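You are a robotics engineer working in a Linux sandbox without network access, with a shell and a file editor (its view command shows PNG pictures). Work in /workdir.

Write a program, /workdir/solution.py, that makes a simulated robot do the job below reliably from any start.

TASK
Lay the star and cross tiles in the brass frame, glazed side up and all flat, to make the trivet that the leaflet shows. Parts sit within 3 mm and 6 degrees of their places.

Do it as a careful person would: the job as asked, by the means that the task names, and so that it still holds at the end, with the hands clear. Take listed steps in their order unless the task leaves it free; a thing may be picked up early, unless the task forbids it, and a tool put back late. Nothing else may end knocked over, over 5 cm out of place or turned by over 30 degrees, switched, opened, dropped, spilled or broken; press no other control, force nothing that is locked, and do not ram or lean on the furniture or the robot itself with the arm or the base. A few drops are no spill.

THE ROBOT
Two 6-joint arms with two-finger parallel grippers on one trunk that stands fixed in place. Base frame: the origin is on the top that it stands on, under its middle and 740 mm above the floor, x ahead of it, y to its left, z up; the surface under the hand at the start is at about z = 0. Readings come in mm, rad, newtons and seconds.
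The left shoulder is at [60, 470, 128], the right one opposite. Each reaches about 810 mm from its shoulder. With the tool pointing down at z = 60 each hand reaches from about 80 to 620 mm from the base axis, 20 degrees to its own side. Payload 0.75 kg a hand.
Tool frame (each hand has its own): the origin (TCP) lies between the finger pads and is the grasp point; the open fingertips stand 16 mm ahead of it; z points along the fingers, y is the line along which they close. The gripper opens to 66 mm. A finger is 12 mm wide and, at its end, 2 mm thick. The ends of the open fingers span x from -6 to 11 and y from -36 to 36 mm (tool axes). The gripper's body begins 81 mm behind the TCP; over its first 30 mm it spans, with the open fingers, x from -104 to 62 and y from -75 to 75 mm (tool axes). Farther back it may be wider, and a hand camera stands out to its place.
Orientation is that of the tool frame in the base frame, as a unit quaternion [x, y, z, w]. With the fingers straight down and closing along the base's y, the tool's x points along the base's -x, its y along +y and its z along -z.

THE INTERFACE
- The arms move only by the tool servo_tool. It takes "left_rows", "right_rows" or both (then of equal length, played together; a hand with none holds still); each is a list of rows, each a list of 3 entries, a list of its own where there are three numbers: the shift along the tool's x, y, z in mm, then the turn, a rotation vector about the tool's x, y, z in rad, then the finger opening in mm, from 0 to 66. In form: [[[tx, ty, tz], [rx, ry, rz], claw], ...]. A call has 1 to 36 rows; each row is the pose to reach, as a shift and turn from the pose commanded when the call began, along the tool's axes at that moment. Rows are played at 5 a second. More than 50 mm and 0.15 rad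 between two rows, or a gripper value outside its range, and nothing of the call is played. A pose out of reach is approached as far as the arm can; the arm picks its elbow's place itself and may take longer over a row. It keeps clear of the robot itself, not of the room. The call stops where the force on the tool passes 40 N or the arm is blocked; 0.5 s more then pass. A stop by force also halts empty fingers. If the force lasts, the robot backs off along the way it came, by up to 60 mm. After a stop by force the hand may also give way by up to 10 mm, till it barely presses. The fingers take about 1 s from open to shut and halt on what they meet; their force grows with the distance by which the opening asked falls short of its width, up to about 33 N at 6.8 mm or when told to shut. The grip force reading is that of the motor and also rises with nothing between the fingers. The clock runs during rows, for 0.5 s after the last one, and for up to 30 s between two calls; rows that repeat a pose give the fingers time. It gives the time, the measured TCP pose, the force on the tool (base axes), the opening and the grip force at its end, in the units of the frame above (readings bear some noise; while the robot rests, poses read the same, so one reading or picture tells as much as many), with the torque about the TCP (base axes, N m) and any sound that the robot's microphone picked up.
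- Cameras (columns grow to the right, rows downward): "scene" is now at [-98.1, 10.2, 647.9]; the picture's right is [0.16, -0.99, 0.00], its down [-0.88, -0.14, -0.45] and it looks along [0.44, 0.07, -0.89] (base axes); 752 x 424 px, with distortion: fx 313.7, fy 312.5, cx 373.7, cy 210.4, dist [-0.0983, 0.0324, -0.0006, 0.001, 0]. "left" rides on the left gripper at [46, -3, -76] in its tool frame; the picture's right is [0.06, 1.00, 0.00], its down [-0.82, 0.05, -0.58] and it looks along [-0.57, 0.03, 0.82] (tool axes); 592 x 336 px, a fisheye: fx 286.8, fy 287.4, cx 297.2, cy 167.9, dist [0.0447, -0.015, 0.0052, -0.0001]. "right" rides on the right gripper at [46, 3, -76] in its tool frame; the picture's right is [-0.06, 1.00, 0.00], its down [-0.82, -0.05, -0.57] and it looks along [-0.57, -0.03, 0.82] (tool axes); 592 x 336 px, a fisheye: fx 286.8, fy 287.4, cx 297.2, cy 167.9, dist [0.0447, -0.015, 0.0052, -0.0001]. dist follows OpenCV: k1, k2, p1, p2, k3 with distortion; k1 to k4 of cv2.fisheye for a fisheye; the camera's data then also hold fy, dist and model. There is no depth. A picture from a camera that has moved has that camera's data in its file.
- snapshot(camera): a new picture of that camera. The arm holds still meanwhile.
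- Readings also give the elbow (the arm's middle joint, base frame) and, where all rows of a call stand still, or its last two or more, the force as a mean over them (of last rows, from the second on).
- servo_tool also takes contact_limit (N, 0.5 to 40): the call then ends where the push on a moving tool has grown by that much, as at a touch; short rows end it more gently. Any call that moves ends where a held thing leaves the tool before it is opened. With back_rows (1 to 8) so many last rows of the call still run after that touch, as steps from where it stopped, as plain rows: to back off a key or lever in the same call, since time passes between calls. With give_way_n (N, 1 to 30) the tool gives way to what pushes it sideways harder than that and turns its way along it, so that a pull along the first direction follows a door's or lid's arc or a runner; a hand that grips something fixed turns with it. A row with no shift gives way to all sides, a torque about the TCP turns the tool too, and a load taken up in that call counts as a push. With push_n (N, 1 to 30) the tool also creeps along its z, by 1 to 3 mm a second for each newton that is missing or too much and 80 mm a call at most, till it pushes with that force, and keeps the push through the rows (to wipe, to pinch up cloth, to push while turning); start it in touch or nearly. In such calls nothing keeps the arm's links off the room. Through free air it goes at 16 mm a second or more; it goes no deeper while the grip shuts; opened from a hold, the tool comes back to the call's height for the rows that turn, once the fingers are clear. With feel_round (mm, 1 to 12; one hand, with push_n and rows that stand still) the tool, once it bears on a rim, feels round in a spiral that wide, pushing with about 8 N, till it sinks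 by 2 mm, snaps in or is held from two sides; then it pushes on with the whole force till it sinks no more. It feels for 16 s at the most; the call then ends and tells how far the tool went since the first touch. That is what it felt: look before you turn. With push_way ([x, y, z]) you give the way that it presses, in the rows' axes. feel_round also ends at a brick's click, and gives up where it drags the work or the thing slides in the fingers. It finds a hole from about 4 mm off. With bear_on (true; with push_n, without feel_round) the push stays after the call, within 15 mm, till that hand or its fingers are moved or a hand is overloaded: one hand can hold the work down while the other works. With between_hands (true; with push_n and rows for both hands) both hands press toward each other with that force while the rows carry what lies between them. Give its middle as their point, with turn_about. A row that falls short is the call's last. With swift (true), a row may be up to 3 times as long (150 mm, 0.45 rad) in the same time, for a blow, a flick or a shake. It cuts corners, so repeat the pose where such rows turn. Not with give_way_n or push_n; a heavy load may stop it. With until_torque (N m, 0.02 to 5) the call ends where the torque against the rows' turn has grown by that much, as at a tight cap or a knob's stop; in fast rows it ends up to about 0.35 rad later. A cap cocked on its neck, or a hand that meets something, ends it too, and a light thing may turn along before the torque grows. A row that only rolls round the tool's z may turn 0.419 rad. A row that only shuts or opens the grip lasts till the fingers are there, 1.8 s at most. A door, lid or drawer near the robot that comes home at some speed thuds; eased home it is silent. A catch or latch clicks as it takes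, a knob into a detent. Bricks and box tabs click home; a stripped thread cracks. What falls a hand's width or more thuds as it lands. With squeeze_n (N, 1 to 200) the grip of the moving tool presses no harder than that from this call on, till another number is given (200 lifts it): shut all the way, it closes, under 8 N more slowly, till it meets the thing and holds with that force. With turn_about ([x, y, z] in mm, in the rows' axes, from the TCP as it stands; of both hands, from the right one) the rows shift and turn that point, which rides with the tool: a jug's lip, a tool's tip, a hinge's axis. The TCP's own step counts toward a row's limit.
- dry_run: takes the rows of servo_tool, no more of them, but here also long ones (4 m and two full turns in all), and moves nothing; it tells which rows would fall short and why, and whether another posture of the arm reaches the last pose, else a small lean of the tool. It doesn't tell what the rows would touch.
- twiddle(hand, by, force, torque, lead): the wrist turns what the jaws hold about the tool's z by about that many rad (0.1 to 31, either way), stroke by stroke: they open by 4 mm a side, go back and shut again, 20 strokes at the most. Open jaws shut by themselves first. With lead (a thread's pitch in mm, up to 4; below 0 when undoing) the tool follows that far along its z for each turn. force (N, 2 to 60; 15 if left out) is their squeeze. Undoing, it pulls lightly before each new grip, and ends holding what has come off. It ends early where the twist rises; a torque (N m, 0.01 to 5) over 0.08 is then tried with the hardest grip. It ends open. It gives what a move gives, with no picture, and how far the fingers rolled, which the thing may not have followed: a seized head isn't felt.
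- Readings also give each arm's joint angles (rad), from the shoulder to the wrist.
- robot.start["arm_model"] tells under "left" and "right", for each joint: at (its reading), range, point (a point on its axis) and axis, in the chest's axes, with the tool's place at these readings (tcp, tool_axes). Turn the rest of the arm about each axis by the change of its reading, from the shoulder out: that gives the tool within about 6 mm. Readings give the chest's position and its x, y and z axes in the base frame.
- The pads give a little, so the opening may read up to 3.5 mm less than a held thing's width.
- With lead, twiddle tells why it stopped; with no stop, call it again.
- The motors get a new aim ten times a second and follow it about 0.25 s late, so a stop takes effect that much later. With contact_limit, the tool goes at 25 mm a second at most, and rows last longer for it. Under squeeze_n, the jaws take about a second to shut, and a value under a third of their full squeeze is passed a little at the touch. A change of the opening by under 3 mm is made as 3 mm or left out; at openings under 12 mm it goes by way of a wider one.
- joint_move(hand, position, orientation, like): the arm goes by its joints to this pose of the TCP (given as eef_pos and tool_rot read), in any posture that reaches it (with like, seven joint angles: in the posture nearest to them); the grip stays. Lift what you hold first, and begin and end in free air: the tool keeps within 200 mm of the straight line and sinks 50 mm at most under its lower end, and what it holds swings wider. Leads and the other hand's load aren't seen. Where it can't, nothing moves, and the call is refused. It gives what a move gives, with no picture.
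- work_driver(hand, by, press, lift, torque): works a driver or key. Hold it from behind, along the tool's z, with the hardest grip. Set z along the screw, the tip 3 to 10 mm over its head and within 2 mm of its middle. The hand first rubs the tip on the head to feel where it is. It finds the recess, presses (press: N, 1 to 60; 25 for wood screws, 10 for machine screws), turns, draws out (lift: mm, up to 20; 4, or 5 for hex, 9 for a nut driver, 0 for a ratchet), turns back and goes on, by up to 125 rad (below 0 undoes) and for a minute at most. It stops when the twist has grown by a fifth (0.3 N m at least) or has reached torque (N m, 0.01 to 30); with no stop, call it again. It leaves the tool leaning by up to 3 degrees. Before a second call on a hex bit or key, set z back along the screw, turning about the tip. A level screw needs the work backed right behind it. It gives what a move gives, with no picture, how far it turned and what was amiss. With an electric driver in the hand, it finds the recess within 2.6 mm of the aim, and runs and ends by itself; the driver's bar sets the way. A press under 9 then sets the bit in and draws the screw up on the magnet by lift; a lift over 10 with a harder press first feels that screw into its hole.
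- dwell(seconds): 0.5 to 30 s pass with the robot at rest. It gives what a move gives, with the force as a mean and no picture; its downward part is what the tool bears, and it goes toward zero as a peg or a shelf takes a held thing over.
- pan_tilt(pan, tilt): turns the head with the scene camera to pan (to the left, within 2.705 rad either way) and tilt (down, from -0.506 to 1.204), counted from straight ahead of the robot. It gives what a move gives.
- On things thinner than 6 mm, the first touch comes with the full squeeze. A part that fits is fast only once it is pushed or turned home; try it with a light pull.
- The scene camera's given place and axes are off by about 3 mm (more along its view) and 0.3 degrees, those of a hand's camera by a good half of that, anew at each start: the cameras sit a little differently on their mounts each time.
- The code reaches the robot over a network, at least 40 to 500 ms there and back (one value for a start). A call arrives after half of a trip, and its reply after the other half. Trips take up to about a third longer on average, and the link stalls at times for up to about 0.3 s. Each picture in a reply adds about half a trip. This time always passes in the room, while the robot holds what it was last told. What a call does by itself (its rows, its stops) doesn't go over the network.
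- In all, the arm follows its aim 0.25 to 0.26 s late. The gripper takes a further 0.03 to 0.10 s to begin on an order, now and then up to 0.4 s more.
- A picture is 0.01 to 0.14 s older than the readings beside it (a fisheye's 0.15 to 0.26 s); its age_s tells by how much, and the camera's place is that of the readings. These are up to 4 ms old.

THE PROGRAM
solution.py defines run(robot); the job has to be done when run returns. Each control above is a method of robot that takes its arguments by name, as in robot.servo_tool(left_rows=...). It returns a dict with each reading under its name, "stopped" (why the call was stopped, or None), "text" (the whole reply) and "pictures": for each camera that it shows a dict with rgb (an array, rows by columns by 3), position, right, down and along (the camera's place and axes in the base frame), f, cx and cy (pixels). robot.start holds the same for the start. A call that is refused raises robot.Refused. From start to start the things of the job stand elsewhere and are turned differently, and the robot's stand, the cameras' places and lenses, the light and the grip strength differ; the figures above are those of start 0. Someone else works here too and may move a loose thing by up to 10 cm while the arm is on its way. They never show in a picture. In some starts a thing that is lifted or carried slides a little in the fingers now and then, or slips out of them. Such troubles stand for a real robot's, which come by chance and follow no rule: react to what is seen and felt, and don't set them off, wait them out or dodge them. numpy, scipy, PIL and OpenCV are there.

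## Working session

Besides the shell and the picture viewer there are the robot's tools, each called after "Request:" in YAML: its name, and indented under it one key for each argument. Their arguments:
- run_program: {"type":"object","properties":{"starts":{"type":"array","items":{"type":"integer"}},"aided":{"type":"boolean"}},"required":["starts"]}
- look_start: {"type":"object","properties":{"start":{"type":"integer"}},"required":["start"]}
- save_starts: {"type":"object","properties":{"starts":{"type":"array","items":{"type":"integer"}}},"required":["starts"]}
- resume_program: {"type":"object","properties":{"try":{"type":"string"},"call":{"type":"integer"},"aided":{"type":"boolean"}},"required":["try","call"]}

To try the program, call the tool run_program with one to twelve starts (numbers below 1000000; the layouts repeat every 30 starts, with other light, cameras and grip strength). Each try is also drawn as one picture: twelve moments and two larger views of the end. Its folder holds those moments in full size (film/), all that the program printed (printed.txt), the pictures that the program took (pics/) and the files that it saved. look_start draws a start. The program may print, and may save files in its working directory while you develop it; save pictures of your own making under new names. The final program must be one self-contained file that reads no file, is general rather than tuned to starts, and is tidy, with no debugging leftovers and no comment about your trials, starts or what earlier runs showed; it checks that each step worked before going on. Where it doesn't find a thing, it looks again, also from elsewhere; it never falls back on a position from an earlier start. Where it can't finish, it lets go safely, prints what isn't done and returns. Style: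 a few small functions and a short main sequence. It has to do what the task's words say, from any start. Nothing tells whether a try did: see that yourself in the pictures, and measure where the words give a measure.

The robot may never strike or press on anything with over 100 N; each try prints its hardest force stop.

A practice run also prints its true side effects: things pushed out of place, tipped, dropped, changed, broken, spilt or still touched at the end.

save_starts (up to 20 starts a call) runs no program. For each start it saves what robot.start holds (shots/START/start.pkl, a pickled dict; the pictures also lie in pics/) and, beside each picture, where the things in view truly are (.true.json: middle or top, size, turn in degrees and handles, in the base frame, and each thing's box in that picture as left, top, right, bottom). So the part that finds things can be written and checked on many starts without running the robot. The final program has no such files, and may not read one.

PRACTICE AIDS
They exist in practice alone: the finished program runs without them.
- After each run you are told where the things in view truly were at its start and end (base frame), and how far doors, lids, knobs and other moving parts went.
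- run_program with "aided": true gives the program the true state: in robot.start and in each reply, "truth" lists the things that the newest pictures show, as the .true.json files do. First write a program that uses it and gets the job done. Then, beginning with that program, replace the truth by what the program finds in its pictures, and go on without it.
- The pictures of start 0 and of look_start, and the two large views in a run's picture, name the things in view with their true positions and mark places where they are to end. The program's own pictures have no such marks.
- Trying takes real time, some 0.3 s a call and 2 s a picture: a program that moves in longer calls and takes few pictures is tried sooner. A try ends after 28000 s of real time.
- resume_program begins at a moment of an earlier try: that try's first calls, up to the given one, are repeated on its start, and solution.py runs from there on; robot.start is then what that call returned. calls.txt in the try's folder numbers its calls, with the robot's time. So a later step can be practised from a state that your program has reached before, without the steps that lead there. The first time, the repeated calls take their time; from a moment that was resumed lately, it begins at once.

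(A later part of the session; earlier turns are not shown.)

```bash
cd /workdir && wc -l src/*.py
```

```text
   86 src/a_geom.py
  220 src/b_shapes.py
  157 src/c_view.py
   79 src/d_find.py
  132 src/d_table.py
  148 src/e_arm.py
  305 src/f_plan.py
  530 src/g_job.py
 1657 total
```

```bash
cd /workdir && cat src/g_job.py
```

```text
# ---------------------------------------------------------------- getting about and looking

SIDES = (0, 0), (110, 15), (-110, 15)           # how far round a thing each further look goes, and how it slants


class Target:
    """A goal for a hand that comes down on it, kept in sight of the hand's camera.

    The hand leans a little, unknown to its readings, so the goal seems to drift as it nears; that is allowed for."""

    def __init__(self, arm, sight, up):
        self.arm, self.sight, self.up = arm, sight, up
        self.goal, self.clear = sight(13)
        self.here, self.seen = tip(arm.tool), tip(self.goal)
        self.sunk, self.drift = 4.0, np.zeros(3)

    def renew(self, span):
        goal, self.clear = self.sight(span)
        here, seen = tip(self.arm.tool), tip(goal)
        sunk, drift = (self.here - here) @ self.up, np.cross(self.up, np.cross(seen - self.seen, self.up))
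        if sunk > 5 and np.linalg.norm(drift) < 1 + 0.14 * sunk:
            self.sunk, self.drift = self.sunk + sunk, self.drift + drift
        self.here, self.seen = here, seen
        self.goal = pose(self.drift / self.sunk * ((here - seen) @ self.up)) @ goal

    def miss(self):
        """How far the hand is beside the goal (mm, with its turn counted in), and how far above it."""
        off = tip(self.arm.tool) - tip(self.goal)
        return max(np.linalg.norm(np.cross(off, self.up)), angle(inv(self.goal) @ self.arm.tool) / 2), off @ self.up


class Eyes(Scene):
    """Brings the cameras where they are needed, and keeps the scene up to date."""

    def __init__(self, robot):
        super().__init__()
        self.robot, self.arms = robot, [Arm(robot, "left"), Arm(robot, "right")]
        self.places, self.bound_for = [], None
        self.hints, self.blanks = [], []        # spots where a tile should be, and those that had none
        self.unchecked = []                     # filled places that want a look

    def move(self, arm, tool):
        if tip(arm.tool)[2] < CRUISE - 15:
            arm.glide(cruising(backed(arm.tool, 15)))
        arm.regain_aim()
        for stop in self.route(arm, tool) if self.table else [tool]:
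            arm.glide(stop)
            arm.regain_aim()

    def park(self, arms):
        for arm in arms:
            if distance(arm.tool, arm.home) > 30:
                self.move(arm, arm.home)

    def travel(self, arm, tool):
        """Brings a hand to a pose over the work, with the other one out of the way."""
        self.bound_for = tool
        self.park(other for other in self.arms if other is not arm)
        self.move(arm, tool)

    def overview(self):
        for pan in (0.0, 0.2, -0.2):
            self.robot.pan_tilt(pan=pan, tilt=1.0)
            with contextlib.suppress(Setback):
                return Table(View(self.robot.snapshot(camera="scene")["pictures"]["scene"]))
        raise Setback("the frame and the leaflet aren't to be seen")

    def survey(self):
        """Looks at the table from the head, and forgets the tiles that aren't where they were."""
        self.park(self.arms)
        table = self.overview()
        frame = table.frame
        if self.frame is None:
            self.places = pattern(frame, table.leaflet)
        else:
            frame = frame @ turn(Z, 90 * round((heading(self.frame) - heading(frame)) / 90))
            if distance(frame, self.frame) > 5 or angle(inv(frame) @ self.frame) > 3:
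                for arm in self.arms:
                    arm.frame = None
        self.hints += [piece.middle() for piece in self.loose if on_frame(frame, piece, -10)]
        self.loose = [piece for piece in self.loose if not on_frame(frame, piece, -10)
                      and table.trace(piece) > 0.3 * self.table.trace(piece) - 5]
        self.table, self.frame = table, frame
        for piece in self.loose:
            table.explain(piece)

    def identify(self, spot, first_side):
        """The tile at a spot that isn't known yet, seen from more sides unless it clearly lies glaze up."""
        views, pieces, arms, piece, sure = [], [], self.arms, None, 0
        for around, slant in SIDES:
            arm, tool = self.viewpoint(arms, spot, 70, first_side + around, slant)
            if arm is not None:
                self.travel(arm, tool)
                views, arms = views + [arm.look()], [arm]
                pieces += candidates(views[-1], spot, known=self.loose + self.in_frame(self.frame_for(arm)))
                piece, sure = recognise(views, pieces) if pieces else (None, 0)
                if sure > 0.6 and (tilt(piece.pose) < 40 or len(views) > 1):
                    break
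        return arms[0], piece if sure > 0.39 else None

    def missing(self):
        wanted = collections.Counter(place.kind for place in self.places if place not in self.laid)
        return wanted - collections.Counter(piece.kind for piece in self.loose + self.strays)

    def search(self):
        """Looks from near by at the likeliest spot for a tile that is missing."""
        spot = self.hints.pop() if self.hints else self.table.next_spot(self.blanks)
        arm, piece = self.identify(spot, 55 * sum(np.linalg.norm(spot - blank) < 25 for blank in self.blanks))
        if piece is None:
            self.blanks.append(spot)
            return self.survey()
        self.table.explain(piece)
        if not (on_frame(self.frame, piece, 20) and self.adopt(arm, piece)):
            self.loose.append(piece)

    def adopt(self, arm, piece):
        """Tells whether a tile in the hand's sight is in the frame; it counts as laid if it is about where it belongs."""
        view = covered(arm.look(), piece.slices())
        self.see_frame(arm, view, 13, self.unchecked)
        if not on_frame(arm.frame, piece, 0):
            return False
        piece = piece.moved(inv(arm.frame))
        place = next((place for place in self.places if place.kind is piece.kind and place not in self.laid
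                      and distance(place.pose, piece.pose) < 12 and tilt(piece.pose) < 40), None)
        if place is None:
            self.strays.append(piece)
        else:
            self.laid[place] = piece
            self.see_laid(arm, arm.look(), place)
        return True

    def see_frame(self, arm, view, span, doubtful=()):
        """Measures the frame, also by the tiles in it that aren't in doubt."""
        frame = self.frame_for(arm)
        hiding = [piece.moved(frame) for piece in self.strays] + ([arm.held.moved(arm.tool)] if arm.held else [])
        view = covered(view, [cut for piece in hiding for cut in piece.slices()])
        shape = trivet(view, frame, self.laid.values(), [self.laid[place] for place in self.laid if place not in doubtful])
        arm.frame, sure = relocate(view, shape, frame, span)
        if sure < (0.6 if span > 5 else 0.4):
            arm.frame, sure = relocate(view, shape, frame, 42)
        if sure < 0.4:
            arm.frame = None
            raise Setback("the frame isn't where it was")

    def see_piece(self, arm, piece, span):
        T, sure = relocate(arm.look(), piece.kind, piece.pose, span)
        if sure < 0.37:
            self.loose.remove(piece)
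            self.hints.append(piece.middle())
            raise Setback(f"the {piece.kind.name} tile isn't where it was")
        piece.pose = T

    def see_held(self, arm, view):
        """Measures the tile in the fingers, and tells whether it is there."""
        held = arm.held
        T, sure = relocate(view, held.kind, arm.tool @ held.pose, 3, (2, 2, 2, 0.05, 0.05, 0.05))
        for piece in candidates(view, apply(arm.tool, held.middle()), [held.kind], 16) if sure < 0.5 else ():
            other, surer = relocate(view, held.kind, min(alike(piece), key=lambda at: angle(inv(at) @ T)), 0)
            if surer > sure:
                T, sure = other, surer
        if sure > 0.33:
            held.pose = inv(arm.tool) @ T
        return sure > 0.33

    def see_laid(self, arm, view, place):
        """Measures a laid tile, as lying flat unless the picture says otherwise, and tells whether it is there."""
        piece = self.laid[place]
        level = shift(*piece.pose[:2, 3], THICK / 2) @ turn(Z, heading(piece.pose))
        T, sure = relocate(view, piece.kind.face, arm.frame @ level, 7.5, (4, 4, 0.3, 0.003, 0.003, 0.1))
        other, surer = relocate(view, piece.kind.face, arm.frame @ piece.pose, 5)
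        T, other = inv(arm.frame) @ T, inv(arm.frame) @ other
        if other[2, 3] > THICK / 2 and surer > sure + (0.15 if tilt(other) < 8 else 0.03):
            T, sure = other, surer
        if sure > 0.5:
            piece.pose = T
        return sure > 0.5

    def inspect(self, arm, span):
        """Measures the unchecked tiles that the hand's camera sees well."""
        view = arm.look()
        self.see_frame(arm, view, span, self.unchecked)
        for place in list(self.unchecked):
            face, T = place.kind.face, arm.frame @ place.pose
            clear = len(Outline(view, face, T).edges) > 0.6 * len(face.edges) and distance(view.place, T) < 190
            if clear and self.see_laid(arm, view, place):
                self.unchecked.remove(place)

    def look_at_frame(self, arms, point, height, *side):
        arm, tool = self.viewpoint(arms, apply(self.frame, point), height, *side)
        if arm is not None:
            self.travel(arm, tool)
            self.inspect(arm, 13)

    def check(self, place):
        """Looks for a laid tile from several sides, and counts it as missing if it isn't there."""
        for side in SIDES:
            self.look_at_frame(self.arms, self.laid[place].middle(), 60, *side)
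            if place not in self.unchecked:
                return
        self.unchecked.remove(place)
        self.hints.append(apply(self.frame, self.laid.pop(place).middle()))


# ---------------------------------------------------------------- handling tiles

class Job(Eyes):
    def __init__(self, robot):
        super().__init__(robot)
        self.nudges, self.upset = collections.Counter(), True

    def lower(self, arm, sight, leeway, up=Z):
        """Comes straight down on a goal from a height that is clear, and again from above while the hand is off.

        sight(span) looks, and gives the goal and that height."""
        target = Target(arm, sight, up)
        for attempt in range(7):
            for extra in (14, 0):
                arm.glide(pose((target.clear + extra) * up) @ target.goal)
                target.renew(5)
            beside, over = target.miss()
            if beside < leeway + attempt / 6:
                arm.glide(pose(-over * up) @ arm.tool)
                target.renew(3)
                beside, over = target.miss()
                if beside < leeway + 0.4 + attempt / 6 and abs(over) < 1.3 + attempt / 6:
                    return
        raise Setback("the hand doesn't come to rest where it should")

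    def take(self, grip):
        arm, piece = grip.arm, grip.piece

        def sight(span):
            self.see_piece(arm, piece, span)
            goal = piece.pose @ grip.tool
            top = apply(piece.pose, piece.kind.corners)[:, 2].max()
            return goal, top + 6 - tip(goal)[2]

        self.travel(arm, cruising(backed(piece.pose @ grip.tool, 25)))
        arm.grip(grip.opening)
        closing = (piece.pose @ grip.tool)[:3, 1]
        self.lower(arm, sight, 2, unit(Z - closing[2] * closing) if abs(closing[2]) > 0.1 else Z)
        self.loose.remove(piece)
        self.hints.append(piece.middle())
        arm.grip(0)
        if not (grip.width - 4 if grip.cost < DETOUR else 4) < arm.gap < grip.width + 2.5:
            arm.grip(grip.opening)
            raise Setback(f"the fingers didn't close on the {piece.kind.name} tile as they should")
        arm.held, self.hints = piece.moved(inv(arm.tool)), []
        arm.glide(cruising(arm.tool))
        if not self.see_held(arm, arm.look()):
            raise Setback(f"the {piece.kind.name} tile didn't come up well")

    def release_height(self, arm, seated, opening):
        """How far over its seat a tile is when the fingers are as low as they can go with room to open."""
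        points = np.vstack([finger_points(gap) for gap in np.linspace(arm.gap, opening, 3)])
        return next((height for height in np.arange(0.5, 12, 0.5)
                     if self.finger_room(apply(above(seated, height), points), arm.frame) > 1), None)

    def lay(self, grip, place):
        arm, seat = grip.arm, self.aim_for(place) @ self.placing(grip, place)[1]
        openings = [arm.gap + 5] + [grip.opening] * (place.kind.folds == 1)     # the first guides the tile's fall

        def sight(span):
            view = arm.look()
            if not self.see_held(arm, view):
                raise Setback(f"the {place.kind.name} tile has slipped")
            self.see_frame(arm, view, span)
            seated = arm.frame @ seat @ inv(arm.held.pose)
            height = self.release_height(arm, seated, openings[-1])
            if height is None or not arm.reaches(seated):
                raise Setback(f"there is no room to lay the {place.kind.name} tile")
            return seated @ pose(height * arm.held.pose[:3, 2]), max(11, THICK + 3 - height)

        self.travel(arm, cruising(backed(arm.frame @ seat @ inv(arm.held.pose), 25)))
        self.unchecked = list(self.laid) if place is self.places[-1] else self.neighbours(place)
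        self.lower(arm, sight, 1.1)
        arm.held, self.laid[place], self.nudges[place] = None, Piece(place.kind, seat), 0
        self.unchecked.append(place)
        for opening in openings:
            arm.grip(opening)
        arm.glide(above(arm.tool, 35))
        arm.grip(OPEN)
        self.inspect(arm, 5)

    def set_down(self, arm, tool):
        """Rests the held tile on the table, lets go, and pushes it over if it stands between the fingers."""
        self.travel(arm, cruising(above(tool, 50)))
        self.see_held(arm, arm.look())
        tool = above(tool, -apply(tool @ arm.held.pose, arm.held.kind.corners)[:, 2].min())
        arm.glide(above(tool, 8))
        arm.touch_down()
        piece, upright = arm.held.moved(arm.tool), abs(arm.held.pose[1, 2]) > 0.7
        arm.held = None
        self.hints.append(piece.middle() * (1, 1, 0) + 10 * Z)
        arm.grip(OPEN if upright else min(OPEN, arm.gap + 16))
        if upright:
            self.topple(arm, piece)
        arm.glide(backed(arm.tool, 25))
        arm.grip(OPEN)

    def topple(self, arm, piece):
        """Pushes a standing tile over onto its back, with a finger that rises as the glazed face does."""
        for ahead in (14, 3):
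            T, sure = relocate(arm.look(), piece.kind, piece.pose, 5)
            piece.pose = T if sure > 0.37 else piece.pose
            front, heights = unit(piece.pose[:3, 2] * (1, 1, 0)), apply(piece.pose, piece.kind.corners)[:, 2]
            best = np.r_[piece.middle()[:2], heights.min() + max(15, 0.52 * np.ptp(heights))]
            spot = min(apply(piece.pose, piece.kind.pushable), key=lambda point: np.linalg.norm((point - best) * (1, 1, 10)))
            start = pose(spot + (ahead - OPEN / 2) * front - tip(arm.tool)) @ arm.tool
            arm.glide(start)
        for on in (16, 30):
            arm.glide(pose(6 * Z - on * front) @ start)
        self.hints[-1] -= 15 * front

    def put_aside(self, grips, placers=()):
        """Takes a tile to bare cloth by the best of these grips, and tells whether there was a way."""
        grips = sorted(grips, key=lambda grip: grip.cost + stance(in_hand(grip))[0])[:3]
        ways = [(*self.free_spot(grip.arm, in_hand(grip), grip.piece.middle(), self.table, placers), grip) for grip in grips]
        cost, tool, grip = min([(np.inf, None, None)] + ways, key=first)
        if cost < np.inf:
            self.take(grip)
            self.set_down(grip.arm, tool)
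        return cost < np.inf

    def rehandle(self, piece, place=None):
        """Sets a tile down anew, to get it glaze up or into reach; where it is hemmed in, a neighbour instead."""
        self.survey()
        if piece not in self.loose:
            return
        placers = self.placers(self.arms, piece, place) if place else ()
        near = sorted((other for other in self.loose if distance(other.pose, piece.pose) < 100),
                      key=lambda other: distance(other.pose, piece.pose))
        if not any(self.put_aside(self.grips(self.arms, other), placers if other is piece else ()) for other in near):
            self.loose.remove(piece)
            self.hints.append(piece.middle())
            raise Setback(f"there is no way to take the {piece.kind.name} tile")

    def pick_off(self):
        """Takes a stray tile off the frame; where it is hemmed in, its nearest neighbour goes first."""
        self.survey()
        stray, self.unchecked = self.strays[-1], list(self.laid)
        for arm in sorted(self.arms, key=lambda arm: np.linalg.norm(apply(self.frame, stray.middle()) - arm.shoulder)):
            self.look_at_frame([arm], stray.middle(), 70)
            piece = self.strays.pop().moved(self.frame_for(arm))
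            self.loose.append(piece)
            if self.put_aside(self.grips([arm], piece)):
                self.unchecked = list(self.laid)
                return
            self.loose.remove(piece)
            self.strays.append(stray)
        self.strays.insert(0, self.strays.pop())
        if len(self.strays) == 1 and self.laid:
            self.strays.append(self.laid.pop(min(self.laid, key=lambda place: distance(place.pose, stray.pose))))
        raise Setback(f"there is no way to take the {stray.kind.name} tile")

    def point_at(self, arms, point, then=0 * Z):
        """Points a hand at a point in the frame; gives its arm, and its pose with the fingertips there."""
        arm, tool = self.viewpoint(arms, apply(self.frame, point), 0, then=then)
        if arm is None:
            raise Setback("the frame is out of reach")
        self.travel(arm, backed(tool, 60))
        return arm, tool

    def nudge(self, place):
        """Slides a laid tile home with the shut fingertips resting on its face, behind its middle."""
        piece = self.laid[place]
        arm, tool = self.point_at(self.arms, piece.middle())

        def way():
            return (place.pose[:3, 3] - piece.pose[:3, 3]) * (1, 1, 0)

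        def sight(span):
            view = arm.look()
            self.see_frame(arm, view, span, [place])
            self.see_laid(arm, view, place)
            return pose(apply(arm.frame @ piece.pose, spot) + 2 * Z - tip(tool)) @ tool, 11

        spot = min(piece.kind.pushable, key=lambda spot: np.linalg.norm(spot + 7 * unit(way()) @ piece.pose[:3, :3]))
        sight(13)
        if place not in self.astray():
            return
        arm.grip(0)
        self.unchecked = self.neighbours(place) + [place]
        self.lower(arm, sight, 2)
        arm.push(-4 * Z)
        for _ in range(12):
            slipped = np.linalg.norm((tip(sight(3)[0]) - tip(arm.tool))[:2]) > 5
            if slipped or np.linalg.norm(way()) < 1.2 and tilt(piece.pose) < 4:
                break
            arm.push(2 * arm.frame[:3, :3] @ unit(way()))
        arm.glide(above(arm.tool, 35))
        arm.grip(OPEN)
        self.inspect(arm, 5)

    def astray(self):
        """The filled places whose tiles don't lie flat and well within the tolerance."""
        return [place for place in self.laid
                if np.linalg.norm(self.offset(place)[:3, 3]) > 2.4 or angle(self.offset(place)) > 3.9]

    def mend(self, place):
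        """Slides a tile home; one that lies far off or won't go counts as a stray, if the fingers can get at it."""
        self.nudges[place] += 1
        off, piece = self.offset(place), self.laid.pop(place)
        hopeless = self.nudges[place] > 3 or np.linalg.norm(off[:2, 3]) > 8 or abs(heading(off)) > 12
        if hopeless and any(any(self.grips([arm], piece.moved(self.frame_for(arm)))) for arm in self.arms):
            self.strays.append(piece)
        else:
            self.laid[place] = piece
            self.nudge(place)

    def draw_frame(self, arm, way):
        """Draws the frame a short way with the shut fingertips in its leading corner, bearing down against climbing."""
        spot = max(np.c_[square(38), (2, 2, 2, 2)], key=lambda spot: way @ self.frame[:3, :3] @ spot)
        _, tool = self.point_at([arm], spot, way + 25 * unit(way))

        def sight(span):
            self.see_frame(arm, arm.look(), span)
            return pose(apply(arm.frame, spot) - tip(tool)) @ tool, THICK + 4

        arm.grip(0)
        self.lower(arm, sight, 3)
        arm.push(-8 * Z)
        goal = arm.frame[:3, 3] + way
        for _ in range(10):
            rest = (goal - arm.frame[:3, 3]) @ unit(way)
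            if rest < 2 or np.abs(apply(inv(arm.frame), tip(arm.tool))[:2]).max() > 72:
                break
            arm.push(min(15, rest + 2) * unit(way))
            sight(17)
        arm.push(-15 * unit(way))
        self.free_hands()
        self.survey()

    def settle_frame(self, empty):
        """Brings the frame to where the arms can fill it best, and tells whether it had to go anywhere."""
        goal = self.frame[:3, 3] + self.best_slide(self.arms, empty)
        for count in range(10):
            arm, way = self.next_draw(self.arms, goal)
            if arm is None:
                break
            self.draw_frame(arm, way)
        return count > 0

    def lay_next(self):
        empty = [place for place in self.places if place not in self.laid]
        plan = self.plan(self.arms, [place for place in empty if place.kind is empty[0].kind])
        cramped, (_, place, piece, grip) = self.cramped(self.arms, plan), plan[0]
        blind = [arm for arm in self.arms if arm.frame is None and (cramped or grip and grip.arm is arm)]
        if blind:
            self.look_at_frame(blind, 0 * Z, 110)
        elif cramped and self.settle_frame(empty):
            return
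        elif grip is None:
            self.rehandle(piece, place)
        else:
            self.take(grip)
            self.lay(grip, place)

    def free_hands(self):
        """Sets down what a hand still holds, or notes where it was lost."""
        for arm in self.arms:
            if arm.held:
                arm.grip(0)
                if arm.gap < 4:
                    self.hints.append(tip(arm.tool) * (1, 1, 0) + 13 * Z)
                    arm.held, self.unchecked = None, list(self.laid)
                else:
                    self.move(arm, cruising(arm.tool))
                    tool = self.free_spot(arm, arm.held, tip(arm.tool), self.overview())[1]
                    if tool is None:
                        raise Setback("there is no room to set a tile down")
                    self.set_down(arm, tool)
            self.move(arm, cruising(arm.tool))
            arm.grip(OPEN)

    def step(self):
        """Does what is most pressing, and tells whether there was anything."""
        askew = [piece for piece in self.loose if tilt(piece.pose) > 50]
        if self.upset:
            self.free_hands()
            self.survey()
            self.upset = False
        elif self.missing():
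            self.search()
        elif self.strays:
            self.pick_off()
        elif self.unchecked:
            self.check(self.unchecked[0])
        elif self.astray():
            self.mend(self.astray()[0])
        elif len(self.laid) == len(self.places):
            return False
        elif askew:
            self.rehandle(askew[0])
        else:
            self.lay_next()
        return True

    def note_setback(self):
        self.failures += [] if self.bound_for is None else [self.bound_for]
        self.bound_for, self.upset = None, True
        for arm in self.arms:
            arm.frame = None

    def undone(self):
        faults = {"not laid": [place for place in self.places if place not in self.laid], "not seated well": self.astray(),
                  "not checked": self.unchecked, "lying on the frame": self.strays}
        counts = collections.Counter(f"{piece.kind.name} {fault}" for fault, pieces in faults.items() for piece in pieces)
        return [f"{count} x {fault}" for fault, count in counts.items()] if self.places else ["the frame wasn't found"]


def run(robot):
    job, setbacks = Job(robot), collections.Counter()
    for _ in range(140):
        try:
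            if not job.step():
                break
        except (Setback, robot.Refused) as setback:
            setbacks[str(setback)] += 1
            job.note_setback()
    try:
        job.free_hands()
        job.park(job.arms)
    except (Setback, robot.Refused) as setback:
        print("The hands may not be clear:", setback)
    for setback, count in setbacks.items():
        print(f"Looked again {count} x because {setback}.")
    print("Not done: " + "; ".join(job.undone()) if job.undone() else "The trivet is laid.")
```

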